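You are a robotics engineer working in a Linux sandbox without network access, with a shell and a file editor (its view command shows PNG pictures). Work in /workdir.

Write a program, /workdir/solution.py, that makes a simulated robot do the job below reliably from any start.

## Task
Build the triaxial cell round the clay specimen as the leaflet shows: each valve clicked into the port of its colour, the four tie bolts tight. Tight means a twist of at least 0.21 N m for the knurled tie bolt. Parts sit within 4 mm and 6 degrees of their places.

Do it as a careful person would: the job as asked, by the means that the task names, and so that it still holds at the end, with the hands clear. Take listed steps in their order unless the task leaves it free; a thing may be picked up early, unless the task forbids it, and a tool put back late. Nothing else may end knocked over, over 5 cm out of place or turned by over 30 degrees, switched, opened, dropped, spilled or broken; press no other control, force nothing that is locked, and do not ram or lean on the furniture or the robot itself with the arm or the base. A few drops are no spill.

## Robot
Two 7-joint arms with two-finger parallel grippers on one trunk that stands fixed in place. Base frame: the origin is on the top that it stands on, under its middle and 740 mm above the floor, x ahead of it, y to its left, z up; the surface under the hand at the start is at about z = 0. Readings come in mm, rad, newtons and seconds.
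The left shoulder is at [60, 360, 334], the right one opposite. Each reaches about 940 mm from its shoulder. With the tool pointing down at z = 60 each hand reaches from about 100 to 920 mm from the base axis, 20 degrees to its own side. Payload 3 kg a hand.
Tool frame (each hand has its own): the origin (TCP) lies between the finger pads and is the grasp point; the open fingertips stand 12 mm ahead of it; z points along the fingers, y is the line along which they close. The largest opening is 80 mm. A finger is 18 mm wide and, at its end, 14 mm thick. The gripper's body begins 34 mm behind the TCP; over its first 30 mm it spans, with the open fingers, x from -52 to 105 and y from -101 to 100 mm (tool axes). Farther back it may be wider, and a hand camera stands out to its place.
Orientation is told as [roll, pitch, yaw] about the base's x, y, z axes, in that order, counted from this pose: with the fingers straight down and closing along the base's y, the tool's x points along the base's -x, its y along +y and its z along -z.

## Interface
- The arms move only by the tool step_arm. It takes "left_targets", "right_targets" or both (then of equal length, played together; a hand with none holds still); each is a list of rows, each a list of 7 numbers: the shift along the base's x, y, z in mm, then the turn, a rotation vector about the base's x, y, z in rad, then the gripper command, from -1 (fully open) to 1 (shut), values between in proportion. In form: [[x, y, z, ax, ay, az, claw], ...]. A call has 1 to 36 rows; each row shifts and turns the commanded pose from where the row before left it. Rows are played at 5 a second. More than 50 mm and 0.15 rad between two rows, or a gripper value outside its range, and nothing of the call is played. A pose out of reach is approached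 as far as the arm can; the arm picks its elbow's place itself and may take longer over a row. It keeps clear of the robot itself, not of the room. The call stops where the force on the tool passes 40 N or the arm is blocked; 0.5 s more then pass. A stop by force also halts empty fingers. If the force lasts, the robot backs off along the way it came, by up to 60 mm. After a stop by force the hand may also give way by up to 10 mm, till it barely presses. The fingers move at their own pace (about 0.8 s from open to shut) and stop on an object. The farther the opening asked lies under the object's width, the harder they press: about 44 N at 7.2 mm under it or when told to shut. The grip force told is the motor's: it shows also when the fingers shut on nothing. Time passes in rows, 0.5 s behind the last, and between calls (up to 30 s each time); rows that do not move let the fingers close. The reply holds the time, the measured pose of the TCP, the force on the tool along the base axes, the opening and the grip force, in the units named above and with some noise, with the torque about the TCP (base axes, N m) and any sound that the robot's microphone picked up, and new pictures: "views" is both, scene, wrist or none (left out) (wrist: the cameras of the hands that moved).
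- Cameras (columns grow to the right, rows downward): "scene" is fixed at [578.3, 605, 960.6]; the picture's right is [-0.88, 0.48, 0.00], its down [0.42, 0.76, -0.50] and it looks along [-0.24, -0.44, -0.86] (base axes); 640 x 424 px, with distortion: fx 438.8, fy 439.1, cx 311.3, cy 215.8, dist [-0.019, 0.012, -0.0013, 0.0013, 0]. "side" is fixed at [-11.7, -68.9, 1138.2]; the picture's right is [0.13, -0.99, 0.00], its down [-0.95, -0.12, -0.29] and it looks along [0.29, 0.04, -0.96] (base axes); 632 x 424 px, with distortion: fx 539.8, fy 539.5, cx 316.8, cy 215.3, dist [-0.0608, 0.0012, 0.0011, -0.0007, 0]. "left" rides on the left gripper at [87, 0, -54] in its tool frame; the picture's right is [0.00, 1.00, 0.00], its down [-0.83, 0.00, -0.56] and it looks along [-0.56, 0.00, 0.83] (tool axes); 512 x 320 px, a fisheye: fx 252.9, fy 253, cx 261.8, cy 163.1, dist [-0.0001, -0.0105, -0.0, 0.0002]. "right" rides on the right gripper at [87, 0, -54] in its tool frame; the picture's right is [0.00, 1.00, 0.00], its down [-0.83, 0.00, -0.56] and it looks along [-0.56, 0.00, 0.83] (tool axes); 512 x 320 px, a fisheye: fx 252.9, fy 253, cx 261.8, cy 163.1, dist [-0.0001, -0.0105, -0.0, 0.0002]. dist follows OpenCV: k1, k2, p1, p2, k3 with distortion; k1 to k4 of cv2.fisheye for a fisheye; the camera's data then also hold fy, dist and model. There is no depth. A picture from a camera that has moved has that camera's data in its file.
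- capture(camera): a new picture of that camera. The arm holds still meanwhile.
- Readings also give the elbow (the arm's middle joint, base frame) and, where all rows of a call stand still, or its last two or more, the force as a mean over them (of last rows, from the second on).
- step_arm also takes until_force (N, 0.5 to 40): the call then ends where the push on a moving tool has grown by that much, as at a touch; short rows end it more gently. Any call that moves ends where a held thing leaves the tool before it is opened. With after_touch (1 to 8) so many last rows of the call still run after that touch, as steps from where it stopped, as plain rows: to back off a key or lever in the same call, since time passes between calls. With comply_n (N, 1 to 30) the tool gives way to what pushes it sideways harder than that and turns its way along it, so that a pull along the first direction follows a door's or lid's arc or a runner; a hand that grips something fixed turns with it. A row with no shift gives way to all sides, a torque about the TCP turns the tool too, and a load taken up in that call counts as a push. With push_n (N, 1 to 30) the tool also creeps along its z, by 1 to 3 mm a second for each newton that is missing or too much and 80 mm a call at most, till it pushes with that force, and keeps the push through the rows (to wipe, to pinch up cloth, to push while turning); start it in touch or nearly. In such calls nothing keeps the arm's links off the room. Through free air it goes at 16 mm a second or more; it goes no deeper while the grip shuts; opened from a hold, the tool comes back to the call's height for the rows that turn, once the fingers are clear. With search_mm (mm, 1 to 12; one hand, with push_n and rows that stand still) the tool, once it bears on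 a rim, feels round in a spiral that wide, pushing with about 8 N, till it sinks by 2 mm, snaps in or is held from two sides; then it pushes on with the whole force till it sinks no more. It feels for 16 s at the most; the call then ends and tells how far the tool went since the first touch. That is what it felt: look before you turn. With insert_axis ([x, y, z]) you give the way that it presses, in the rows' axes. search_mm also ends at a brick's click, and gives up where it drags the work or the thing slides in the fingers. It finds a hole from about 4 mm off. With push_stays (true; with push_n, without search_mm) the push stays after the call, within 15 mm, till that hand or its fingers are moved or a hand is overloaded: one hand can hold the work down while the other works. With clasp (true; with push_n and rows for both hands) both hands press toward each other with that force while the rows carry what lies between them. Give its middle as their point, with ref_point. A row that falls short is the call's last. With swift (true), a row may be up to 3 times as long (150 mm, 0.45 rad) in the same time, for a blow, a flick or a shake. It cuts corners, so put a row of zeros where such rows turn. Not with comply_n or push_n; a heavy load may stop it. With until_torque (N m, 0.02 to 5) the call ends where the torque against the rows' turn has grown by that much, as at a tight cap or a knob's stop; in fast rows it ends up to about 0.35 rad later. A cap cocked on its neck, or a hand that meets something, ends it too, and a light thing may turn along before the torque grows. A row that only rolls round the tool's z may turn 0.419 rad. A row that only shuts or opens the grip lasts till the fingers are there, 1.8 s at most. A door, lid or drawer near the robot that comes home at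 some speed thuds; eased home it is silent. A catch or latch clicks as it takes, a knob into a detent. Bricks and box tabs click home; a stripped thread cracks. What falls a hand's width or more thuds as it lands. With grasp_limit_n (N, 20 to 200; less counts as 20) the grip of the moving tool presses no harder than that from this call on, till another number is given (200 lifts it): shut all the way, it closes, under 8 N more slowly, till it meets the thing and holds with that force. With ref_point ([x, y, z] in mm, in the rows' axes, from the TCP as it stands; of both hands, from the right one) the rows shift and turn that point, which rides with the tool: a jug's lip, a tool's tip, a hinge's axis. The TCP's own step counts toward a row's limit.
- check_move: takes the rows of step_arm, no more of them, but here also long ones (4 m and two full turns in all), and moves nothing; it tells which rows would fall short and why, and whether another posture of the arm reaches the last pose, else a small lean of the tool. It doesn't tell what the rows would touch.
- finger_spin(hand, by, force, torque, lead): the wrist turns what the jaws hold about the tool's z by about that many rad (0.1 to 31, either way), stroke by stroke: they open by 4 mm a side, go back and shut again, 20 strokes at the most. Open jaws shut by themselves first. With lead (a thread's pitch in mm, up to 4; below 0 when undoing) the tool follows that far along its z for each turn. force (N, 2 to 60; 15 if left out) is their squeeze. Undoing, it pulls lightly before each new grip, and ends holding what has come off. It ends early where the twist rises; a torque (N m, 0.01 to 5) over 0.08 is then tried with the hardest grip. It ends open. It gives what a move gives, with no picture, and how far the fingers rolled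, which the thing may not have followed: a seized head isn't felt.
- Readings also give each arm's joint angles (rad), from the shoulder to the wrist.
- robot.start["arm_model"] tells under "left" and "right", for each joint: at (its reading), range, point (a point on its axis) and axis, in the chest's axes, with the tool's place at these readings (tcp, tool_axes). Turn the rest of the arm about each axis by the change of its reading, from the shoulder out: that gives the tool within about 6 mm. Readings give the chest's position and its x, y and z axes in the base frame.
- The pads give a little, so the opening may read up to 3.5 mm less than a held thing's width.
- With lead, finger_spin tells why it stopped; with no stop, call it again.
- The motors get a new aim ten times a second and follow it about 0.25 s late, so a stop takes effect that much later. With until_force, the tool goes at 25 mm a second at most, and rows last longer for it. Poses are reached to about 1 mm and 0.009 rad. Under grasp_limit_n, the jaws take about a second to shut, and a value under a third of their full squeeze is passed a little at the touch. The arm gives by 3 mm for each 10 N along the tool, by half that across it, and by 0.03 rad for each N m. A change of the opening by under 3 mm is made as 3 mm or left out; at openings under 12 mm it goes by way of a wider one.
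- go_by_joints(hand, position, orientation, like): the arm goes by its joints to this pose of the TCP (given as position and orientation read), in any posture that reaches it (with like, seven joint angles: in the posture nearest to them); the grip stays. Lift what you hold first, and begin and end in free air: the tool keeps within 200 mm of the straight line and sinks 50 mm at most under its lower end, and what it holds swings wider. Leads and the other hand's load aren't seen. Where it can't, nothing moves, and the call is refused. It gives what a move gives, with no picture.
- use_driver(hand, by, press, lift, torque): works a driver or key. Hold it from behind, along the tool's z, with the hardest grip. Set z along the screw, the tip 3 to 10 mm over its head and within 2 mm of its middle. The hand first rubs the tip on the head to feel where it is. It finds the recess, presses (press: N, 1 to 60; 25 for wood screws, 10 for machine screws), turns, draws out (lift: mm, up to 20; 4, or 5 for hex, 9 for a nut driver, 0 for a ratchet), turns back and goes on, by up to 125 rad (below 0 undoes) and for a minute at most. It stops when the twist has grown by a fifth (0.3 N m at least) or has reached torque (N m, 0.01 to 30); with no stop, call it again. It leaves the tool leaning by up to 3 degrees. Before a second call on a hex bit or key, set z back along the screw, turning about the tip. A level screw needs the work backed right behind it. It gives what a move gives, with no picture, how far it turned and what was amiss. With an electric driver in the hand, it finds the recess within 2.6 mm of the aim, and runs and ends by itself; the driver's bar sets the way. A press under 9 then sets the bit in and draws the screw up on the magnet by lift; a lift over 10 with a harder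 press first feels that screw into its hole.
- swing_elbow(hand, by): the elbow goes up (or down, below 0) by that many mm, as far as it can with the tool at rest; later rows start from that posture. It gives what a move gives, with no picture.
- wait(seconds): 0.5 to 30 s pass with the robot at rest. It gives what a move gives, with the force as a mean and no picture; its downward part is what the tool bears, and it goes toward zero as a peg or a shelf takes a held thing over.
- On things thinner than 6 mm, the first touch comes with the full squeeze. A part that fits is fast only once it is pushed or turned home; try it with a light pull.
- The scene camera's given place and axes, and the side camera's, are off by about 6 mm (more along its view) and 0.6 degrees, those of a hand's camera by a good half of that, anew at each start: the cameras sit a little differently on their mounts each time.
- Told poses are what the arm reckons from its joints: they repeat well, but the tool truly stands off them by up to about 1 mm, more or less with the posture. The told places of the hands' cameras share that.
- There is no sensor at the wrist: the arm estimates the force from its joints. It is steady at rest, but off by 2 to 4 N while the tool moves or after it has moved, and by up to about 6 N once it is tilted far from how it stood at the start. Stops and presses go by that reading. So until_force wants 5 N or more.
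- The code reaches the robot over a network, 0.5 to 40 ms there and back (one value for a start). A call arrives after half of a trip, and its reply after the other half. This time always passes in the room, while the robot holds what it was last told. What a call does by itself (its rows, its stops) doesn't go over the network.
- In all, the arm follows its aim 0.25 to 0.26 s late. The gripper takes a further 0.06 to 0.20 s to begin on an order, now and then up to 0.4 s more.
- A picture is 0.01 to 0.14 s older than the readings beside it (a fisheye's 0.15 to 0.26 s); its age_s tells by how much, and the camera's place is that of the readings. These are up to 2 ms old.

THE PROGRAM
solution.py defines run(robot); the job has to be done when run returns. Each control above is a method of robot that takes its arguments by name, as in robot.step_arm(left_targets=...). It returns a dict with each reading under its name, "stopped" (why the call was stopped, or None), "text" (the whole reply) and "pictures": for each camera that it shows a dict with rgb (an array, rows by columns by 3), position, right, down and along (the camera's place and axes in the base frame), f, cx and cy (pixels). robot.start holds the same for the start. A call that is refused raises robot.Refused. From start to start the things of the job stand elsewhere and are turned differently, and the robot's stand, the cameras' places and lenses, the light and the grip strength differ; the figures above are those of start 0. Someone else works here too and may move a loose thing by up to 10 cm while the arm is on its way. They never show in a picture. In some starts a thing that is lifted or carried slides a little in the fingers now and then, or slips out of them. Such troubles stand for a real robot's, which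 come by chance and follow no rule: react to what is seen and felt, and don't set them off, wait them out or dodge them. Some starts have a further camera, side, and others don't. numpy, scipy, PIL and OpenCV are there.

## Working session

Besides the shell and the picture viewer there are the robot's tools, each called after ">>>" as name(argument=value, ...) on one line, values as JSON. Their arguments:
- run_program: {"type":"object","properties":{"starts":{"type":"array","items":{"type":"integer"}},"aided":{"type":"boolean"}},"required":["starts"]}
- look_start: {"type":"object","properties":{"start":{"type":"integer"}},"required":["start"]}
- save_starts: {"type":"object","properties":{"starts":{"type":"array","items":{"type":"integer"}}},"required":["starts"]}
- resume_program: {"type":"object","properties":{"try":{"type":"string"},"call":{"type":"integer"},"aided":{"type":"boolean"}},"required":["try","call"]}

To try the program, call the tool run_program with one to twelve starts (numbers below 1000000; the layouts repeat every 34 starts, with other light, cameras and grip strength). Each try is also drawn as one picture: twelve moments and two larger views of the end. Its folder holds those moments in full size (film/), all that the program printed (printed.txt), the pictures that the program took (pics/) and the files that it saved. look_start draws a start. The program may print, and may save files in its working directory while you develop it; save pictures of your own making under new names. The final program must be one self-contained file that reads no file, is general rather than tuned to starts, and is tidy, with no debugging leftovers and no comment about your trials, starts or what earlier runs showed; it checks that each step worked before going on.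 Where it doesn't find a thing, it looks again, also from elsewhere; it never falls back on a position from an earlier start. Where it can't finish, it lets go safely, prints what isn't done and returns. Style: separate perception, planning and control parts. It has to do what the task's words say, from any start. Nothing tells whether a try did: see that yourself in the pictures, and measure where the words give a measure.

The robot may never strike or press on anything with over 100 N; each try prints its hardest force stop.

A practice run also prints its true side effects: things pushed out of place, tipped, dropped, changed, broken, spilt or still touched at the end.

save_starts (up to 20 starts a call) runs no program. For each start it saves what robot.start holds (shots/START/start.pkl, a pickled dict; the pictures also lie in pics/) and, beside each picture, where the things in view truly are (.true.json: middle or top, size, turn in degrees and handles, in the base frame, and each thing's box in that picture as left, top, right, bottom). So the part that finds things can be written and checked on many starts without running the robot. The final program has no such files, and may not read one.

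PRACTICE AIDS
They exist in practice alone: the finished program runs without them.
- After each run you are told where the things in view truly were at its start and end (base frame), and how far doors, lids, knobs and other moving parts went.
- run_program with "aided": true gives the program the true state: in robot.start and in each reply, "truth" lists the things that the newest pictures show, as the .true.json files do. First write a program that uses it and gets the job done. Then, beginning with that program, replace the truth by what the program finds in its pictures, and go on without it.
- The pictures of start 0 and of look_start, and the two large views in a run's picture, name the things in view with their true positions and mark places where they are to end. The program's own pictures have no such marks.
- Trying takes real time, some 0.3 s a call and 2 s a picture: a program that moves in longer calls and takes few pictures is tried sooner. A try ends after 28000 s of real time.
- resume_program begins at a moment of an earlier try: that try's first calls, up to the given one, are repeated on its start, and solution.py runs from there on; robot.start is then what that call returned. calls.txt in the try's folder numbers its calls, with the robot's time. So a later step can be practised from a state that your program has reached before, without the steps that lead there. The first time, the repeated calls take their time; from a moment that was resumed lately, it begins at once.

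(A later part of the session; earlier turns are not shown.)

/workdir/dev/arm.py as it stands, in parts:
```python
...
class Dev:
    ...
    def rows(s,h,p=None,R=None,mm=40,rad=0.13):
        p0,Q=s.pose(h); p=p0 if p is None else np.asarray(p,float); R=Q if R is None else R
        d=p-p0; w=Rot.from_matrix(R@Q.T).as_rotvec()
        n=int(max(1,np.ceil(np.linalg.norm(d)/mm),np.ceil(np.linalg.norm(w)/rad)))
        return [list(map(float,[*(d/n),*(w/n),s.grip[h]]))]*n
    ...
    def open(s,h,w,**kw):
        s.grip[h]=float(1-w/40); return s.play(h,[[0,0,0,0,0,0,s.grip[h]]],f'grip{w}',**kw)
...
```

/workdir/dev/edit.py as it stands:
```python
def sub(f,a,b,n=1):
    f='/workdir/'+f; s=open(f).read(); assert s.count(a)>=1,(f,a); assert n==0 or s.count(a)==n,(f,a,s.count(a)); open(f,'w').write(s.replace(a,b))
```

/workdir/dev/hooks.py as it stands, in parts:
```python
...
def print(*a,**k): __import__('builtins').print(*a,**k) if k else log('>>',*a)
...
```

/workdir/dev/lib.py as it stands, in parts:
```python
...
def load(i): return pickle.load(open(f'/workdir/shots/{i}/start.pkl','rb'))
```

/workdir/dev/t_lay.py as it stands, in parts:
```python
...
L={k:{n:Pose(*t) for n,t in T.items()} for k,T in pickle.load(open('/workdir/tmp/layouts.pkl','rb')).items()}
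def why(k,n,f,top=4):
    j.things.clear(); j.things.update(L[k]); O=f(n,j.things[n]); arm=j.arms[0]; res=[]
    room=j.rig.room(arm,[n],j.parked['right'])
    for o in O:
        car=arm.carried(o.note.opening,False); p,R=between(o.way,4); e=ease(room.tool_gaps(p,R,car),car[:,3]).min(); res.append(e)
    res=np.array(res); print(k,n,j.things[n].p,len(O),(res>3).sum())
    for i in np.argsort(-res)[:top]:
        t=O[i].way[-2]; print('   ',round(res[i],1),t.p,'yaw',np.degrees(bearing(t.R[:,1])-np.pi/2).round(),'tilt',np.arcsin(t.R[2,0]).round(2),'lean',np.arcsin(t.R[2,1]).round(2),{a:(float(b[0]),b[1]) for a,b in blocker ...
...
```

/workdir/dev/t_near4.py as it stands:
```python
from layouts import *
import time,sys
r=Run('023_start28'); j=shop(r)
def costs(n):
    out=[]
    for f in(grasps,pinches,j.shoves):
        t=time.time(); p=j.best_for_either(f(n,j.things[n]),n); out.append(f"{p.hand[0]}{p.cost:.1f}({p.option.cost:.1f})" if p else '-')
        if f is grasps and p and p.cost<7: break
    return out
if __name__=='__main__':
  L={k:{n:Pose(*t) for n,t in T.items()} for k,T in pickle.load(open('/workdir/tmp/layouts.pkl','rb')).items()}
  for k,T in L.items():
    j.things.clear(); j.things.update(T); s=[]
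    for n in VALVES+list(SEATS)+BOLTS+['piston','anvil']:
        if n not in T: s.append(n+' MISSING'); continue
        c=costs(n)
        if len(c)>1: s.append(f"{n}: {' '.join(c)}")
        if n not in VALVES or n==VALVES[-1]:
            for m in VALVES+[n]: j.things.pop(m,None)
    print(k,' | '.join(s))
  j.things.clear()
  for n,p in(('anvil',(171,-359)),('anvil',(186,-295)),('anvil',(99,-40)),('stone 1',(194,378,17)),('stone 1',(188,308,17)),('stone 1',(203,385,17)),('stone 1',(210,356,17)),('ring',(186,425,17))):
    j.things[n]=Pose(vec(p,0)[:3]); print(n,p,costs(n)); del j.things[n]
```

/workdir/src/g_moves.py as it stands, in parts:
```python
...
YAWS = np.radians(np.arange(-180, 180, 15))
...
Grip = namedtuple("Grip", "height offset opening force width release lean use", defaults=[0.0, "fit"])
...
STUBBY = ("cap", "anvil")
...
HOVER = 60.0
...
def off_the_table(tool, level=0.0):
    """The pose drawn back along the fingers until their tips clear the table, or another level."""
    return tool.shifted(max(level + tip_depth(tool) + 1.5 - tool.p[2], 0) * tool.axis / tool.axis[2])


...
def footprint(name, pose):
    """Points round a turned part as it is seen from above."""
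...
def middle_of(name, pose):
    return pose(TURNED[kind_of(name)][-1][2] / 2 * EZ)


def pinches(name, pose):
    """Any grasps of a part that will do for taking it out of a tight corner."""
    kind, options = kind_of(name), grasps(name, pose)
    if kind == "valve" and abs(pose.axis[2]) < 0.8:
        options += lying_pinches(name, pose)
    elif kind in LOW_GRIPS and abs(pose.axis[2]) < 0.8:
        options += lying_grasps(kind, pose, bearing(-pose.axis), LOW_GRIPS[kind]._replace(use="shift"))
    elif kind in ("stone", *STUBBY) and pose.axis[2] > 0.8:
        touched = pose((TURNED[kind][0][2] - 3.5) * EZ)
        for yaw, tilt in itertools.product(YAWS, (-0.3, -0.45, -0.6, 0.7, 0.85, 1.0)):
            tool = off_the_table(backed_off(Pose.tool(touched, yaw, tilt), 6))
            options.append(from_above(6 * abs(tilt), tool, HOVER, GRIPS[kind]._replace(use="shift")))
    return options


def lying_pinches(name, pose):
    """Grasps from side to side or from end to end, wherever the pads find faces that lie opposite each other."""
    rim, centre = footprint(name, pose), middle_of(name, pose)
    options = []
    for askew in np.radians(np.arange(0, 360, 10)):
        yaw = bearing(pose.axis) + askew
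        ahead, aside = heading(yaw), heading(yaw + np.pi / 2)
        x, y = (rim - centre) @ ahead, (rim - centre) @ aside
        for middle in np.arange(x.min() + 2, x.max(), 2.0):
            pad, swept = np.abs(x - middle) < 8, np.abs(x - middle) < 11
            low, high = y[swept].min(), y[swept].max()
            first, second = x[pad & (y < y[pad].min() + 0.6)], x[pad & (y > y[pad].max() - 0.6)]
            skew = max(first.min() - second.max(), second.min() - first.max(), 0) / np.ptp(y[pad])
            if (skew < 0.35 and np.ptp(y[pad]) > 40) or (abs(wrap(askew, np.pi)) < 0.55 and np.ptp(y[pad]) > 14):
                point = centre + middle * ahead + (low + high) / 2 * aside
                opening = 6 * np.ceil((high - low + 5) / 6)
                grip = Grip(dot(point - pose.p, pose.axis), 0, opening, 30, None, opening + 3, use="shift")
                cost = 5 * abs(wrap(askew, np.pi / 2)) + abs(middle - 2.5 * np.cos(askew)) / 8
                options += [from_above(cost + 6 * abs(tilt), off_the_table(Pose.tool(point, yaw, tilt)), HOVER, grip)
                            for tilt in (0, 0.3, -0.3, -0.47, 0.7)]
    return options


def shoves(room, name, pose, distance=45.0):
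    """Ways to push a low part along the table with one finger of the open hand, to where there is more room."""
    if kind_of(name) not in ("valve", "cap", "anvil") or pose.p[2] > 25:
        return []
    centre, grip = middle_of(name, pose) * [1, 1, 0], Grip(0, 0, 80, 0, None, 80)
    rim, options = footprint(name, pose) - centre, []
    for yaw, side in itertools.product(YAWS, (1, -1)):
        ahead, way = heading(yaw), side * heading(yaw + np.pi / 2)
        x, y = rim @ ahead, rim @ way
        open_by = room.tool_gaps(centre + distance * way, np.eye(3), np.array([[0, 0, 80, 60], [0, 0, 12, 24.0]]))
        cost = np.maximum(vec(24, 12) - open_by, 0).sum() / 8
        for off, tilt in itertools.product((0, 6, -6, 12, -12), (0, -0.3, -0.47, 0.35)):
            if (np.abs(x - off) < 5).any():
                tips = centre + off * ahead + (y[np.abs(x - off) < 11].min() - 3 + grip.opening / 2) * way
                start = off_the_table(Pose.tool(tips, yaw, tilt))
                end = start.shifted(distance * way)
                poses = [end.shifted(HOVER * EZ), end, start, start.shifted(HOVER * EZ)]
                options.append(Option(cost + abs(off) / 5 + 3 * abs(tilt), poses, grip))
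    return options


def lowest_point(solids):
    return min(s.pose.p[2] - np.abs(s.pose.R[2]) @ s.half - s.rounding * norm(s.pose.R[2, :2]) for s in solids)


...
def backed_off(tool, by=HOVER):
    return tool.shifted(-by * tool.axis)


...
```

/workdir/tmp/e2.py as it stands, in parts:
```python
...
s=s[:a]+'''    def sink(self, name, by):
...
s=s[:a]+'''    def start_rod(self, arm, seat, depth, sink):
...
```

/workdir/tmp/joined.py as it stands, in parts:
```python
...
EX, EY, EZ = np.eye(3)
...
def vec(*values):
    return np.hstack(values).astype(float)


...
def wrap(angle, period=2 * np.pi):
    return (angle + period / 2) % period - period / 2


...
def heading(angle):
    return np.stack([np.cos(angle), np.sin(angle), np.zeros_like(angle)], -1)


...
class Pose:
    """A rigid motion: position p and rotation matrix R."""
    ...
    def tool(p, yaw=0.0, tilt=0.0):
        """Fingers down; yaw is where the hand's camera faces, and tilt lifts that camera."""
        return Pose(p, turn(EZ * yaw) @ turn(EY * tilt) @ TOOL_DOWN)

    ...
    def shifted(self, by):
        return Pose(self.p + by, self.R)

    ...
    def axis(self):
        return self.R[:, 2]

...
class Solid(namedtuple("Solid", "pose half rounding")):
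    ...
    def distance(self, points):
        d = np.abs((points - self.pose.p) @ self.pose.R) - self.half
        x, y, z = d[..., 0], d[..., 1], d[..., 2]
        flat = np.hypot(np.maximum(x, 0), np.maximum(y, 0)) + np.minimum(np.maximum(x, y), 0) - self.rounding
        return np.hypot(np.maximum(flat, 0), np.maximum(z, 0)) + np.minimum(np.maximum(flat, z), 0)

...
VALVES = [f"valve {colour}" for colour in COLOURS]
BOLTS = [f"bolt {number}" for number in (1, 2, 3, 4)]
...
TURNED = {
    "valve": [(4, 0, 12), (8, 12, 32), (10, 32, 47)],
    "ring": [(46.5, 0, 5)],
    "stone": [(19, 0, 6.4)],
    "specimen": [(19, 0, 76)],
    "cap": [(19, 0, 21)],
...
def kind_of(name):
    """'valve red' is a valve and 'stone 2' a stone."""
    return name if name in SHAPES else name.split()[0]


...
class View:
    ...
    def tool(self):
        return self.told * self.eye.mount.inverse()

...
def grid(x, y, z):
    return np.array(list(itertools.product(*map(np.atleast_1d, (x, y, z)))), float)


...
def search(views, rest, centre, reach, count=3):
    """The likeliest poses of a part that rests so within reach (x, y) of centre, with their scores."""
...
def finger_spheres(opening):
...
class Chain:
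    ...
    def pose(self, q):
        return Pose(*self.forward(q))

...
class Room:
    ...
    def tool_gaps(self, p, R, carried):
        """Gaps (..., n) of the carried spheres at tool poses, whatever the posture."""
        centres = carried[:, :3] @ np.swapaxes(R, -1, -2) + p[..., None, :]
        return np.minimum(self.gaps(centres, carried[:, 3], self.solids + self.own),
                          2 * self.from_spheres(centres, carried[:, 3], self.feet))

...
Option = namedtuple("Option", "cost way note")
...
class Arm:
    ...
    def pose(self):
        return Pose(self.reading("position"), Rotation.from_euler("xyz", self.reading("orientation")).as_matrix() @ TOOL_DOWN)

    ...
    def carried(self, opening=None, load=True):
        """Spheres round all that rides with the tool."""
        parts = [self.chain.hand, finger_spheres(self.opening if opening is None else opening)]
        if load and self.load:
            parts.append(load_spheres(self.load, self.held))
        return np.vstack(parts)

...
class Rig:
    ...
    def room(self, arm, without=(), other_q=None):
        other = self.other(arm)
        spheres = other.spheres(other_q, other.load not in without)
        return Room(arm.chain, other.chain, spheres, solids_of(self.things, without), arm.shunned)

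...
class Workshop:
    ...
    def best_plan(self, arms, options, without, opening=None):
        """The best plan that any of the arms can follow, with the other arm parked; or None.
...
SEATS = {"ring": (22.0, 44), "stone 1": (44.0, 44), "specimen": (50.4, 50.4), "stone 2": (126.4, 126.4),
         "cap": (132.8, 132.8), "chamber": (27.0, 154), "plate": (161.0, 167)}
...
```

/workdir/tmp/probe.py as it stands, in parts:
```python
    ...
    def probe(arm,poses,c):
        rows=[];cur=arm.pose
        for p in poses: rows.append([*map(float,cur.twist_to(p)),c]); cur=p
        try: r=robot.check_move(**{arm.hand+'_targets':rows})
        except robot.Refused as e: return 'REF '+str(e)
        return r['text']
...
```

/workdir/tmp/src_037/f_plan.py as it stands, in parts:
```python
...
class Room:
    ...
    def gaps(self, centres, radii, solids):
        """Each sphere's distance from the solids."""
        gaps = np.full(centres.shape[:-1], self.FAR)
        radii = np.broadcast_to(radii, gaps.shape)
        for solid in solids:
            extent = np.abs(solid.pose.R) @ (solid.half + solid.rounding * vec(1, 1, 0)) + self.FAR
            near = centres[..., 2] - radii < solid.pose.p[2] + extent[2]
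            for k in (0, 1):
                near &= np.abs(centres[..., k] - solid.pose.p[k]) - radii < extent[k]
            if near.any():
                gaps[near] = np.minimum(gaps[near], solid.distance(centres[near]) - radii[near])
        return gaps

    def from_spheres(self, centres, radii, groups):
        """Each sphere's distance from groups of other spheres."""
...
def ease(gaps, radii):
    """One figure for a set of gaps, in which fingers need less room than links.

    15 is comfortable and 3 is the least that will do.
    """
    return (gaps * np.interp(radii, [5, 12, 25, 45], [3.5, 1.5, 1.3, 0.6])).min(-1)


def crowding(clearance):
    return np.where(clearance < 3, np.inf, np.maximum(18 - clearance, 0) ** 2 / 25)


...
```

```bash
cd /workdir/dev; cat > t_s4.py <<'E'
from t_lay import *
why(2,'valve blue',grasps,2); why(2,'valve yellow',grasps,2); why(11,'valve red',grasps,2)
why(7,'specimen',grasps,3); why(4,'valve red',pinches,3); why(0,'valve red',pinches,3); why(25,'valve red',pinches,3); why(12,'valve blue',pinches,3); why(10,'anvil',pinches,3)
E
python3 t_s4.py 2>&1 | cut -c1-260; python3 t_lay.py
```

```text
2 valve blue [479.96 -22.36   7.21] 15 0
    -1.1 [486.93  -5.34  15.62] yaw 56.0 tilt -0.3 lean 0.0 {'leaflet': (-0.5, [-12.0, -94.0, -42.0])} [[], []]
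    -10.4 [487.16  -4.99  14.71] yaw 56.0 tilt -0.15 lean 0.0 {'leaflet': (-4.4, [-12.0, -94.0, -42.0])} [[], []]
2 valve yellow [ 483.7  -134.46    7.21] 15 0
    -18.3 [ 487.04 -152.55   15.62] yaw -68.0 tilt -0.3 lean 0.0 {'leaflet': (-7.8, [-12.0, 94.0, -42.0]), 'plate': (4.0, [12.0, -81.0, -42.0])} [[], []]
    -25.0 [ 487.2  -152.94   14.71] yaw -68.0 tilt -0.15 lean 0.0 {'leaflet': (-10.6, [-12.0, 94.0, -42.0]), 'plate': (4.6, [0.0, -25.0, -12.0])} [[], []]
11 valve red [487.46 -19.81   7.21] 15 0
    -5.1 [495.27 -36.47  15.62] yaw -53.0 tilt -0.3 lean 0.0 {'leaflet': (-2.2, [-12.0, 94.0, -42.0]), 'base': (5.8, [92.0, 4.0, -60.0]), 'plate': (3.1, [12.0, -94.0, -42.0])} [[], []]
    -14.8 [495.52 -36.8   14.71] yaw -53.0 tilt -0.15 lean 0.0 {'leaflet': (-6.3, [-12.0, 94.0, -42.0]), 'plate': (7.6, [12.0, -94.0, -42.0])} [[], []]
7 specimen [179.47 352.17   0.  ] 264 0
    2.5 [179.47 352.17  62.  ] yaw -180.0 tilt -0.75 lean 0.0 {'stone 2': (1.8, [92.0, 4.0, -60.0])} [[], []]
    2.5 [179.47 352.17  62.  ] yaw -195.0 tilt -0.75 lean 0.0 {'stone 2': (1.8, [92.0, -4.0, -60.0])} [[], []]
    -0.9 [179.47 352.17  62.  ] yaw -180.0 tilt -0.6 lean 0.0 {} [[], []]
4 valve red [ 228.01 -296.2     7.21] 2170 0
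    2.6 [ 228.97 -304.84   16.48] yaw -43.0 tilt 0.7 lean 0.0 {'bolt rack': (1.1, [12.0, 94.0, -42.0])} [[], []]
    1.3 [ 226.99 -304.04   16.48] yaw -43.0 tilt 0.7 lean 0.0 {'bolt rack': (0.6, [12.0, 94.0, -42.0])} [[], []]
    -0.2 [ 225.18 -303.05   16.48] yaw -43.0 tilt 0.7 lean 0.0 {'bolt rack': (-0.1, [12.0, 94.0, -42.0])} [[], []]
0 valve red [ 144.65 -302.06    7.21] 2170 0
    -2.9 [ 174.84 -279.68   15.62] yaw -163.0 tilt -0.3 lean 0.0 {'bolt rack': (0.3, [12.0, 69.0, -42.0]), 'valve stand': (6.9, [92.0, -4.0, -60.0]), 'piston': (2.5, [0.0, 46.0, -126.0])} [[], []]
    -3.7 [ 176.66 -278.78   15.62] yaw -163.0 tilt -0.3 lean 0.0 {'bolt rack': (-1.6, [12.0, 69.0, -42.0]), 'valve stand': (7.5, [92.0, -4.0, -60.0]), 'piston': (0.9, [0.0, 46.0, -126.0])} [[], []]
    -7.9 [ 178.47 -277.87   15.62] yaw -163.0 tilt -0.3 lean 0.0 {'bolt rack': (-3.3, [12.0, 69.0, -42.0]), 'piston': (-0.7, [0.0, 46.0, -126.0])} [[], []]
25 valve red [ 120.48 -459.73    7.21] 2170 8
    15.1 [ 148.38 -462.14   16.27] yaw -241.0 tilt -0.47 lean 0.0 {} [[], []]
    11.7 [ 149.04 -458.56   16.27] yaw -231.0 tilt -0.47 lean 0.0 {} [[], []]
    11.3 [ 146.35 -463.15   16.27] yaw -251.0 tilt -0.47 lean 0.0 {} [[], []]
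12 valve blue [ 183.93 -407.02    7.21] 2170 4
    10.3 [ 188.54 -401.46   16.27] yaw -223.0 tilt -0.47 lean 0.0 {'piston': (7.9, [0.0, -74.0, -126.0])} [[], []]
    7.8 [ 189.49 -403.38   16.27] yaw -223.0 tilt -0.47 lean 0.0 {'piston': (6.0, [0.0, -74.0, -126.0])} [[], []]
    7.5 [ 187.42 -399.73   16.27] yaw -223.0 tilt -0.47 lean 0.0 {} [[], []]
10 anvil [ 171.55 -362.86    0.  ] 312 0
    -29.9 [ 174.82 -363.74   23.45] yaw -195.0 tilt -0.6 lean 0.0 {'bolt rack': (-7.7, [12.0, -19.0, -42.0]), 'bolt 2': (1.4, [0.0, -50.0, -126.0]), 'piston': (-22.5, [0.0, -41.0, -84.0])} [[], []]
    -32.4 [ 174.93 -362.86   23.45] yaw -180.0 tilt -0.6 lean 0.0 {'bolt rack': (-23.0, [92.0, -4.0, -60.0]), 'bolt 2': (-16.2, [0.0, -0.0, -160.0]), 'piston': (-21.3, [0.0, -0.0, -122.0])} [[], []]
    -39.0 [ 176.59 -362.86   21.74] yaw 0.0 tilt 1.0 lean 0.0 {'bolt rack': (-22.2, [-41.0, 8.0, -72.0]), 'bolt 2': (-17.2, [0.0, 22.0, -126.0]), 'bolt 4': (-12.6, [0.0, -0.0, -160.0]), 'piston': (-14.2, [0.0, 20.0, -58.0])} [[], []]
```

View /workdir/tmp/sheet.jpg

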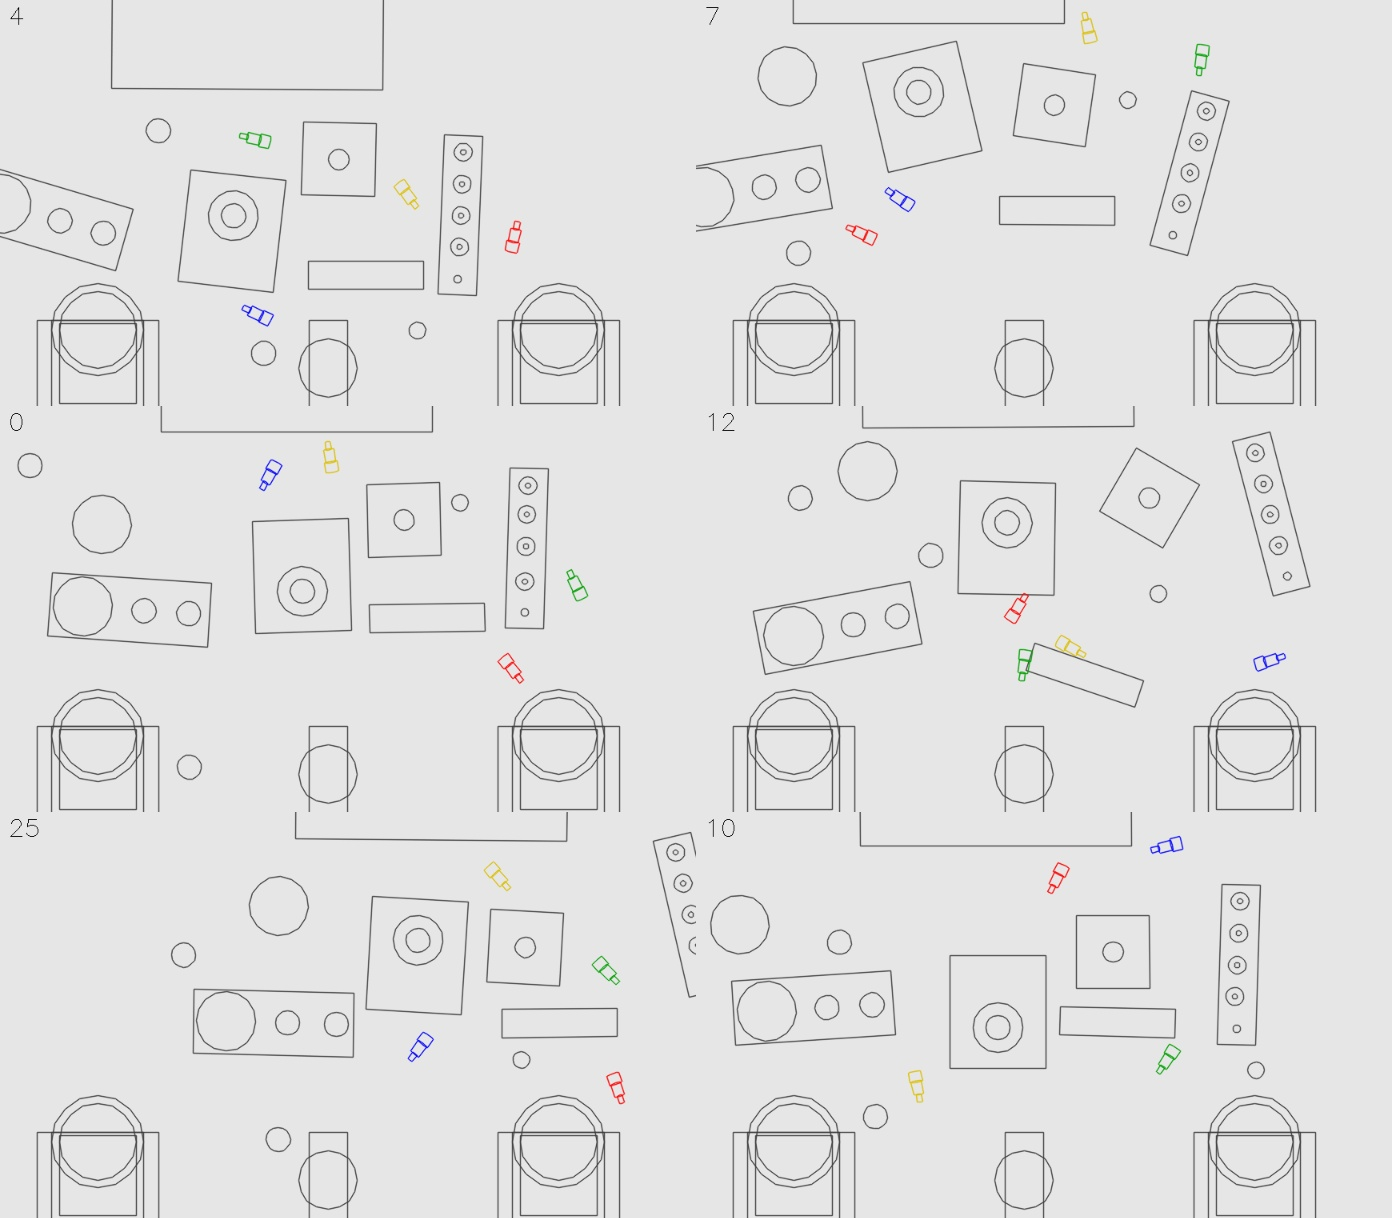

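```bash
cd /workdir; cat tmp/probe.py | head -50; ls runs | tail -80 | tr '\n' ' '; grep -l "check_move" runs/*/calls.txt
```

```text
import pickle
def run(robot):
    j=Builder(robot); rig=j.rig; out=[]; j.things['unseen']=Pose()
    def probe(arm,poses,c):
        rows=[];cur=arm.pose
        for p in poses: rows.append([*map(float,cur.twist_to(p)),c]); cur=p
        try: r=robot.check_move(**{arm.hand+'_targets':rows})
        except robot.Refused as e: return 'REF '+str(e)
        return r['text']
    for hand,base,az in(('left',(60,-360),0.7),('left',(60,-360),0.0),('left',(60,360),0.0),('left',(60,360),-0.7),('right',(60,360),-0.2)):
      arm=rig.arms[hand]
      for rel0 in(np.pi,0):
        try:
            j.park(rig.other(arm))
            way=[Pose.tool(vec(base,40)+170*heading(az),az+rel0,0.4 if rel0==0 else -0.4),Pose.tool(vec(base,330)+260*heading(az),az+rel0)]
            j.go(arm,[Option(0,way,None)],without=['unseen'])
        except Trouble as t: print(hand,base,az,rel0,t); continue
        for z,d,tilt,c in itertools.product((14,30,62),(0,0.3,-0.3,0.6,-0.6),(0,.15,.3,.45,.6,.75,.9),(-0.3,)):
            yaw=az+rel0+d; tilt=tilt if rel0==0 else -tilt
            far=Pose.tool(vec(base,z)+240*heading(az),yaw,tilt); near=Pose.tool(vec(base,z)+30*heading(az),yaw,tilt)
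            t=probe(arm,[far.shifted(vec(0,0,120)),far,near],c); out.append((hand,base,az,z,yaw,tilt,t))
    pickle.dump(out,open('probe.pkl','wb'))
003_start0 004_start13 005_start13 006_start13 007_start28 008_start28 009_start28 010_start28 011_start28 012_start28 013_start28 014_start28 015_start28 016_start34 016_start38 016_start39 016_start40 016_start44 016_start45 016_start46 016_start59 017_start46 018_start28 019_start28 019_start46 020_start28 021_start28 021_start46 022_start28 022_start46 023_start28 024_start28 025_start28 026_start1 026_start2 026_start3 026_start46 026_start5 026_start6 026_start7 026_start8 027_start5 028_start0 029_start0 030_start0 031_start14 031_start15 031_start16 031_start17 031_start18 031_start19 031_start20 031_start9 032_start18 033_start18 034_start18 035_start18 036_start21 036_start22 036_start23 036_start24 036_start26 036_start27 036_start29 036_start30 037_start21 037_start22 037_start23 037_start27 runs/005_start13/calls.txt
runs/006_start13/calls.txt
runs/020_start28/calls.txt
runs/028_start0/calls.txt
runs/029_start0/calls.txt
runs/030_start0/calls.txt
```

```bash
cd /workdir/dev; cat > t_probe.py <<'E'
from t_lay import *
import re
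D=pickle.load(open('/workdir/runs/030_start0/probe.pkl','rb'))
print(len(D)); print(D[5][-1][:700])
E
python3 t_probe.py; ls ../runs/029_start0 ../runs/028_start0
```

```text
315
left hand would fall short: row 3 (row 3: the arm would meet the robot's body; short by 81.0 mm and 0.0 rad; no clear posture reaches the last pose from here)
../runs/028_start0:
calls.txt
film
film.png
pics
printed.txt
probe.pkl
solution.py

../runs/029_start0:
calls.txt
film
film.png
pics
printed.txt
probe.pkl
solution.py
```

```bash
cd /workdir/dev; cat > t_probe.py <<'E'
from t_lay import *
import re
D=pickle.load(open('/workdir/runs/030_start0/probe.pkl','rb'))
arm=j.arms[0]; car=arm.carried(52,False); rows={}
for hand,base,az,z,yaw,tilt,t in D:
    m=re.search(r"row (\d): ([^;]*); short by ([\d.]+) mm",t)
    if not m or m[1]!='3': d=np.nan
    else: d=30+float(m[3])
    K=np.array([vec(base,zz,103) for zz in(73,102,131)]); mine=np.nan
    for dd in np.arange(240,30,-1.0):
        T=Pose.tool(vec(base,z)+dd*heading(az),yaw,tilt); c=T(car[:,:3])
        if (cdist(c,K[:,:3])-103-car[:,3:]).min()<1: mine=dd; break
    rows.setdefault((hand,base,az,z,round(wrap(yaw-az),1)),[]).append(f"{d:3.0f}/{mine:3.0f}{'' if m and 'body' in m[2] else '*'}")
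for k,v in rows.items(): print(k,' '.join(v))
E
python3 t_probe.py
```

```text
('left', (60, -360), 0.7, 14, -3.1) 157/158 149/150 142/140 132/130 122/120 111/109 102/ 99
('left', (60, -360), 0.7, 14, -2.8) 159/159 152/151 144/142 135/132 126/122 115/112 105/104
('left', (60, -360), 0.7, 14, 2.8) 159/159 152/151 144/142 135/132 126/122 115/112 105/104
('left', (60, -360), 0.7, 14, -2.5) 155/155 149/148 143/141 136/132 128/124 121/115 118/114
('left', (60, -360), 0.7, 14, 2.5) 161/155 149/148 144/141 136/132 128/124 119/115 115/114
('left', (60, -360), 0.7, 30, -3.1) 157/158* 149/149 142/140 132/130 122/120 111/110 109/103
('left', (60, -360), 0.7, 30, -2.8) 159/159* 152/150 144/142 135/132 126/122 121/112 122/113
('left', (60, -360), 0.7, 30, 2.8) 159/159* 152/150 144/142 135/132 126/122 119/112 121/113
('left', (60, -360), 0.7, 30, -2.5) 156/155* 149/148 143/141 136/133 135/124 136/123 138/123
('left', (60, -360), 0.7, 30, 2.5) 161/155 149/148 144/141 136/133 134/124 135/123 136/123
('left', (60, -360), 0.7, 62, -3.1) 170/158* 149/149 142/140 132/130 122/120 111/112* 113/112
('left', (60, -360), 0.7, 62, -2.8) 170/159* 152/150 144/142 135/132 126/122 131/122* 126/122
('left', (60, -360), 0.7, 62, 2.8) 170/159* 152/150 144/142 135/132 126/122 124/122 124/122
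('left', (60, -360), 0.7, 62, -2.5) 172/155* 149/148 143/141 140/133 140/131 148/132* 142/132
('left', (60, -360), 0.7, 62, 2.5) 170/155* 149/148 144/141* 139/133* 139/131 140/132 140/132
('left', (60, -360), 0.0, 14, -3.1) 155/158 148/150 140/140 131/130 nan/120* nan/109* nan/ 99*
('left', (60, -360), 0.0, 14, -2.8) 157/159 151/151 143/142 134/132 124/122 114/112 105/104
('left', (60, -360), 0.0, 14, 2.8) 157/159 151/151 142/142 nan/132* nan/122* nan/112* nan/104*
('left', (60, -360), 0.0, 14, -2.5) 152/155 147/148 142/141 135/132 127/124 122/115 118/114
('left', (60, -360), 0.0, 14, 2.5) 159/155 149/148 nan/141* nan/132* nan/124* nan/115* nan/114*
('left', (60, -360), 0.0, 30, -3.1) 155/158 148/149 140/140 131/130 nan/120* nan/110* nan/103*
('left', (60, -360), 0.0, 30, -2.8) 157/159 151/150 143/142 134/132 124/122 119/112 121/113
('left', (60, -360), 0.0, 30, 2.8) 157/159 151/150 142/142 nan/132* nan/122* nan/112* nan/113*
('left', (60, -360), 0.0, 30, -2.5) 152/155 148/148 142/141 135/133 135/124 135/123 136/123
('left', (60, -360), 0.0, 30, 2.5) 159/155 149/148 nan/141* nan/133* nan/124* nan/123* nan/123*
('left', (60, -360), 0.0, 62, -3.1) 182/158* 164/149* 140/140* 131/130 nan/120* nan/112* nan/112*
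('left', (60, -360), 0.0, 62, -2.8) 184/159* 153/150* 143/142 134/132 124/122 124/122 126/122
('left', (60, -360), 0.0, 62, 2.8) 181/159* 172/150* 145/142* nan/132* nan/122* nan/122* nan/122*
('left', (60, -360), 0.0, 62, -2.5) 185/155* 148/148 142/141 139/133 140/131 142/132 142/132
('left', (60, -360), 0.0, 62, 2.5) 181/155* 180/148* nan/141* nan/133* nan/131* nan/132* nan/132*
('right', (60, 360), -0.2, 14, -3.1) 156/158 148/150 140/140 131/130 121/120 111/109 101/ 99
('right', (60, 360), -0.2, 14, -2.8) 157/159 151/151 143/142 134/132 124/122 114/112 nan/104*
('right', (60, 360), -0.2, 14, 2.8) 157/159 151/151 143/142 134/132 124/122 115/112 105/104
('right', (60, 360), -0.2, 14, -2.5) 160/155 149/148 143/141 135/132 nan/124* nan/115* nan/114*
('right', (60, 360), -0.2, 14, 2.5) 153/155 148/148 142/141 135/132 127/124 121/115 117/114
('right', (60, 360), -0.2, 30, -3.1) 156/158 148/149 140/140 131/130 121/120 111/110 107/103
('right', (60, 360), -0.2, 30, -2.8) 157/159 151/150 143/142 134/132 124/122 115/112 nan/113*
('right', (60, 360), -0.2, 30, 2.8) 157/159 151/150 143/142 134/132 124/122 118/112 121/113
('right', (60, 360), -0.2, 30, -2.5) 160/155 149/148 143/141 135/133 nan/124* nan/123* nan/123*
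('right', (60, 360), -0.2, 30, 2.5) 153/155 148/148 142/141 135/133 134/124 135/123 136/123
('right', (60, 360), -0.2, 62, -3.1) 163/158* 148/149 140/140 131/130 121/120 111/112 111/112
('right', (60, 360), -0.2, 62, -2.8) 161/159* 152/150* 143/142* 134/132 124/122 122/122 nan/122*
('right', (60, 360), -0.2, 62, 2.8) 164/159* 151/150 143/142 134/132 124/122 124/122 124/122
('right', (60, 360), -0.2, 62, -2.5) 160/155* 165/148* 160/141* 138/133* 136/131 nan/132* nan/132*
('right', (60, 360), -0.2, 62, 2.5) 165/155* 148/148 142/141 139/133 140/131 140/132 142/132
```

```bash
cd /workdir; cat >> dev/edit.py <<'E'
def cut(f,a,b,new):
    f='/workdir/'+f; s=open(f).read(); i=s.index(a); k=s.index(b,i); open(f,'w').write(s[:i]+new+s[k:])
E
python3 - <<'E'
import sys,re; sys.path.insert(0,'dev')
from edit import *
G='src/g_moves.py'
cut(G,'def shoves','def lowest_point','''def shoves(room, name, pose, count=6000):
    """Ways to push a low part along the table with the side of one finger, to where there is more room."""
    if kind_of(name) not in ("valve", *STUBBY) or pose.p[2] > 25:
        return []
    centre, grip = middle_of(name, pose) * [1, 1, 0], Grip(0, 0, 80, 0, None, 80)
    rim, top = footprint(name, pose) - centre, 13 if kind_of(name) == "valve" else 19
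    rng = np.random.default_rng(0)
    pushes = rng.uniform([-np.pi, -0.4, 30, -0.6, -12, 6], [np.pi, 0.4, 80, 0.8, 12, top], (count, 6))
    shifts = heading(pushes[:, 0] + pushes[:, 1]) * pushes[:, 2:3]
    open_by = room.tool_gaps(centre + shifts, np.eye(3), np.array([[0, 0, 80, 60], [0, 0, 12, 14.0]]))
    costs = np.maximum(vec(24, 22) - open_by, 0).sum(-1) / 8
    options = []
    for (facing, skew, _, tilt, off, height), shift, cost, gaps in zip(pushes, shifts, costs, open_by):
        way, side, face = heading(facing), rng.choice((1, -1)), rng.choice((grip.opening / 2, -grip.opening / 2 - 14))
        x, y = rim @ heading(facing + np.pi / 2), rim @ way
        if gaps[1] > 0 and (np.abs(x - off) < 3).any() and abs(off) < 0.3 * np.ptp(x):
            touched = centre + off * heading(facing + np.pi / 2) + (y[np.abs(x - off) < 13].min() - 3) * way + height * EZ
            start = off_the_table(backed_off(Pose.tool(touched + face * way, facing + side * np.pi / 2, tilt), 8))
            poses = [start.shifted(shift + HOVER * EZ), start.shifted(shift), start, start.shifted(HOVER * EZ)]
            options.append(Option(cost + abs(off) / 5 + 3 * abs(tilt) + 3 * abs(skew) + height / 12, poses, grip))
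    return options


''')
sub(G,'''    elif kind in ("stone", *STUBBY) and pose.axis[2] > 0.8:
        touched = pose((TURNED[kind][0][2] - 3.5) * EZ)
        for yaw, tilt in itertools.product(YAWS, (-0.3, -0.45, -0.6, 0.7, 0.85, 1.0)):''','''    elif kind in ("stone", "specimen", *STUBBY) and pose.axis[2] > 0.8:
        touched = pose((TURNED[kind][0][2] - (12 if kind == "specimen" else 3.5)) * EZ)
        for yaw, tilt in itertools.product(YAWS, (-0.3, -0.45, -0.6, -0.75, 0.7, 0.85, 1.0)):''')
sub(G,'for tilt in (0, 0.3, -0.3, -0.47, 0.7)]','for tilt in (0, 0.3, -0.3, -0.47, 0.7, 0.85)]')
E
cd dev; cat > t_s4.py <<'E'
from t_lay import *
import time
for k,n,gone in((7,'specimen',VALVES+['ring','stone 1']),(4,'valve red',[]),(0,'valve red',[]),(25,'valve red',[]),(12,'valve blue',[]),(10,'anvil',VALVES+list(SEATS)+BOLTS+['piston'])):
    j.things.clear(); j.things.update({m:p for m,p in L[k].items() if m not in gone}); pose=j.things[n]
    for it in range(3):
      P={}
      for f in(grasps,pinches,j.shoves):
        t=time.time(); P[f.__name__]=p=j.best_plan(j.arms,f(n,j.things[n]),[n])
        if p:
            w=p.option.way; T=w[-2]; print(k,it,n,j.things[n].p,f.__name__,p.hand,f'{p.cost:.1f} own {p.option.cost:.1f} tilt {np.arcsin(T.R[2,0]):.2f} at',T.p,'shift',(w[1].p-w[-2].p)[:2] if len(w)>2 else '',f'{time.time()-t:.0f}s',flush=True)
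      if P['shoves'] and min([p.cost for p in(P['grasps'],P['pinches']) if p],default=99)>P['shoves'].cost+4:
        w=P['shoves'].option.way; j.things[n]=j.things[n].shifted(0.9*(w[1].p-w[2].p))
      else: break
E
python3 t_s4.py 2>&1 | cut -c1-260
```

```text
7 0 specimen [179.47 352.17   0.  ] pinches right 6.6 own 6.0 tilt 1.00 at [184.34 350.87  67.24] shift  1s
4 0 valve red [ 228.01 -296.2     7.21] pinches right 15.0 own 10.6 tilt 0.85 at [ 230.3  -306.06   16.18] shift  3s
4 0 valve red [ 228.01 -296.2     7.21] shoves right 13.9 own 8.9 tilt 0.12 at [ 275.74 -330.38   14.52] shift [-25.56  22.98] 19s
0 0 valve red [ 144.65 -302.06    7.21] shoves left 17.0 own 16.1 tilt -0.12 at [ 159.91 -211.04   20.36] shift [ 19.18 -41.64] 15s
25 0 valve red [ 120.48 -459.73    7.21] pinches right 13.2 own 6.9 tilt 0.85 at [ 150.59 -466.18   16.18] shift  3s
25 0 valve red [ 120.48 -459.73    7.21] shoves right 11.8 own 7.9 tilt -0.37 at [ 150.83 -470.71   15.95] shift [  0.69 -47.39] 15s
12 0 valve blue [ 183.93 -407.02    7.21] pinches right 18.8 own 6.8 tilt -0.47 at [ 186.45 -401.29   16.27] shift  3s
```

```bash
cd /workdir; python3 - <<'E'
import sys,re; sys.path.insert(0,'dev')
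from edit import *
G='src/g_moves.py'; F='src/f_plan.py'
sub(F,'''        radii = np.broadcast_to(radii, gaps.shape)
        for solid in solids:
            extent = np.abs(solid.pose.R) @ (solid.half + solid.rounding * vec(1, 1, 0)) + self.FAR
            near = centres[..., 2] - radii < solid.pose.p[2] + extent[2]
            for k in (0, 1):
                near &= np.abs(centres[..., k] - solid.pose.p[k]) - radii < extent[k]
            if near.any():
                gaps[near] = np.minimum(gaps[near], solid.distance(centres[near]) - radii[near])
        return gaps
''','''        radii = np.broadcast_to(radii, gaps.shape)
        low, high = (np.moveaxis(centres, -1, 0) + sign * (radii + self.FAR) for sign in (-1, 1))
        lowest, highest = low.reshape(3, -1).min(1, initial=np.inf), high.reshape(3, -1).max(1, initial=-np.inf)
        for solid in solids:
            extent = np.abs(solid.pose.R) @ (solid.half + solid.rounding * vec(1, 1, 0))
            first, last = solid.pose.p - extent, solid.pose.p + extent
            if (lowest < last).all() and (highest > first).all():
                near = (low[2] < last[2]) & (low[0] < last[0]) & (high[0] > first[0]) & (low[1] < last[1]) & (high[1] > first[1])
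                gaps[near] = np.minimum(gaps[near], solid.distance(centres[near]) - radii[near])
        return gaps
''')
cut(G,'def shoves','def lowest_point','''def finger_placings(name, pose, opening):
    """Tool poses in which a face of one finger stands beside a low part, each with its cost and the way it faces."""
    centre = middle_of(name, pose) * [1, 1, 0]
    rim = footprint(name, pose) - centre
    for facing, side, tilt in itertools.product(np.radians(np.arange(0, 360, 10)), (1, -1), np.arange(-4, 7) * 0.14):
        way, along = heading(facing), heading(facing + np.pi / 2)
        x, y = rim @ along, rim @ way
        tool = backed_off(Pose.tool(centre, facing + side * np.pi / 2, tilt), 8)
        for off, face, height in itertools.product(np.ptp(x) * vec(0, 0.25, -0.25), (opening / 2, -opening / 2 - 14),
                                                   (7, 13 if kind_of(name) == "valve" else 19)):
            shift = off * along + (y[np.abs(x - off) < 13].min() - 3 + face) * way + height * EZ
            yield abs(off) / 5 + 3 * abs(tilt) + height / 12, facing, off_the_table(tool.shifted(shift))


def shoves(room, name, pose, count=1200):
    """Ways to push a low part along the table with one finger of the open hand, to where there is more room."""
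    if kind_of(name) not in ("valve", *STUBBY) or pose.p[2] > 25:
        return []
    grip = Grip(0, 0, 80, 0, None, 80)
    carried = np.vstack([room.chain.hand, finger_spheres(grip.opening)])
    placings = list(finger_placings(name, pose, grip.opening))
    p, R = map(np.array, zip(*((tool.p, tool.R) for *_, tool in placings)))
    crowded = crowding(ease(room.tool_gaps(p, R, carried), carried[:, 3]))
    skews, distances, _ = grid((0, 0.4, -0.4), (30, 50, 75), 0).T
    options = []
    for k in np.argsort(crowded + [cost for cost, *_ in placings])[:min(count, np.isfinite(crowded).sum())]:
        cost, facing, start = placings[k]
        shifts = heading(facing + skews) * distances[:, None]
        gaps = room.tool_gaps(middle_of(name, pose) * [1, 1, 0] + shifts, np.eye(3), np.array([[0, 0, 80, 60], [0, 0, 12, 14.0]]))
        costs = cost + np.maximum(vec(24, 22) - gaps, 0).sum(-1) / 8 + 3 * np.abs(skews) + distances / 60
        costs[(gaps[:, 1] < 0) | (ease(room.tool_gaps(start.p + shifts, start.R, carried), carried[:, 3]) < 3)] = np.inf
        if np.isfinite(costs.min()):
            end = start.shifted(shifts[costs.argmin()])
            options.append(Option(costs.min(), [end.shifted(HOVER * EZ), end, start, start.shifted(HOVER * EZ)], grip))
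    return options


''')
E
cd dev; python3 t_s4.py 2>&1 | cut -c1-260
```

```text
7 0 specimen [179.47 352.17   0.  ] pinches right 6.6 own 6.0 tilt 1.00 at [184.34 350.87  67.24] shift  1s
4 0 valve red [ 228.01 -296.2     7.21] pinches right 15.0 own 10.6 tilt 0.85 at [ 230.3  -306.06   16.18] shift  3s
4 0 valve red [ 228.01 -296.2     7.21] shoves right 10.1 own 6.3 tilt 0.00 at [ 255.3  -350.88   15.  ] shift [-19.28  22.98] 6s
4 1 valve red [ 210.65 -275.52    7.21] shoves right 16.2 own 12.5 tilt -0.14 at [ 266.05 -290.59   14.92] shift [-25.18  16.3 ] 3s
0 0 valve red [ 144.65 -302.06    7.21] shoves left 8.3 own 6.4 tilt -0.28 at [ 172.57 -258.12   20.69] shift [-13.02  73.86] 3s
0 1 valve red [ 132.93 -235.59    7.21] pinches left 1.7 own 0.9 tilt 0.00 at [ 153.49 -218.98   13.5 ] shift  7s
0 1 valve red [ 132.93 -235.59    7.21] shoves left 1.8 own 1.1 tilt 0.00 at [ 142.76 -197.07   15.  ] shift [-10.26  28.19] 9s
25 0 valve red [ 120.48 -459.73    7.21] pinches right 13.2 own 6.9 tilt 0.85 at [ 150.59 -466.18   16.18] shift  3s
25 0 valve red [ 120.48 -459.73    7.21] shoves right 9.8 own 5.5 tilt -0.42 at [ 155.48 -471.77   16.13] shift [-13.02 -73.86] 4s
12 0 valve blue [ 183.93 -407.02    7.21] pinches right 18.8 own 6.8 tilt -0.47 at [ 186.45 -401.29   16.27] shift  2s
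12 0 valve blue [ 183.93 -407.02    7.21] shoves left 17.2 own 11.0 tilt -0.42 at [ 187.24 -302.32   20.3 ] shift [ 19.47 -46.05] 2s
```

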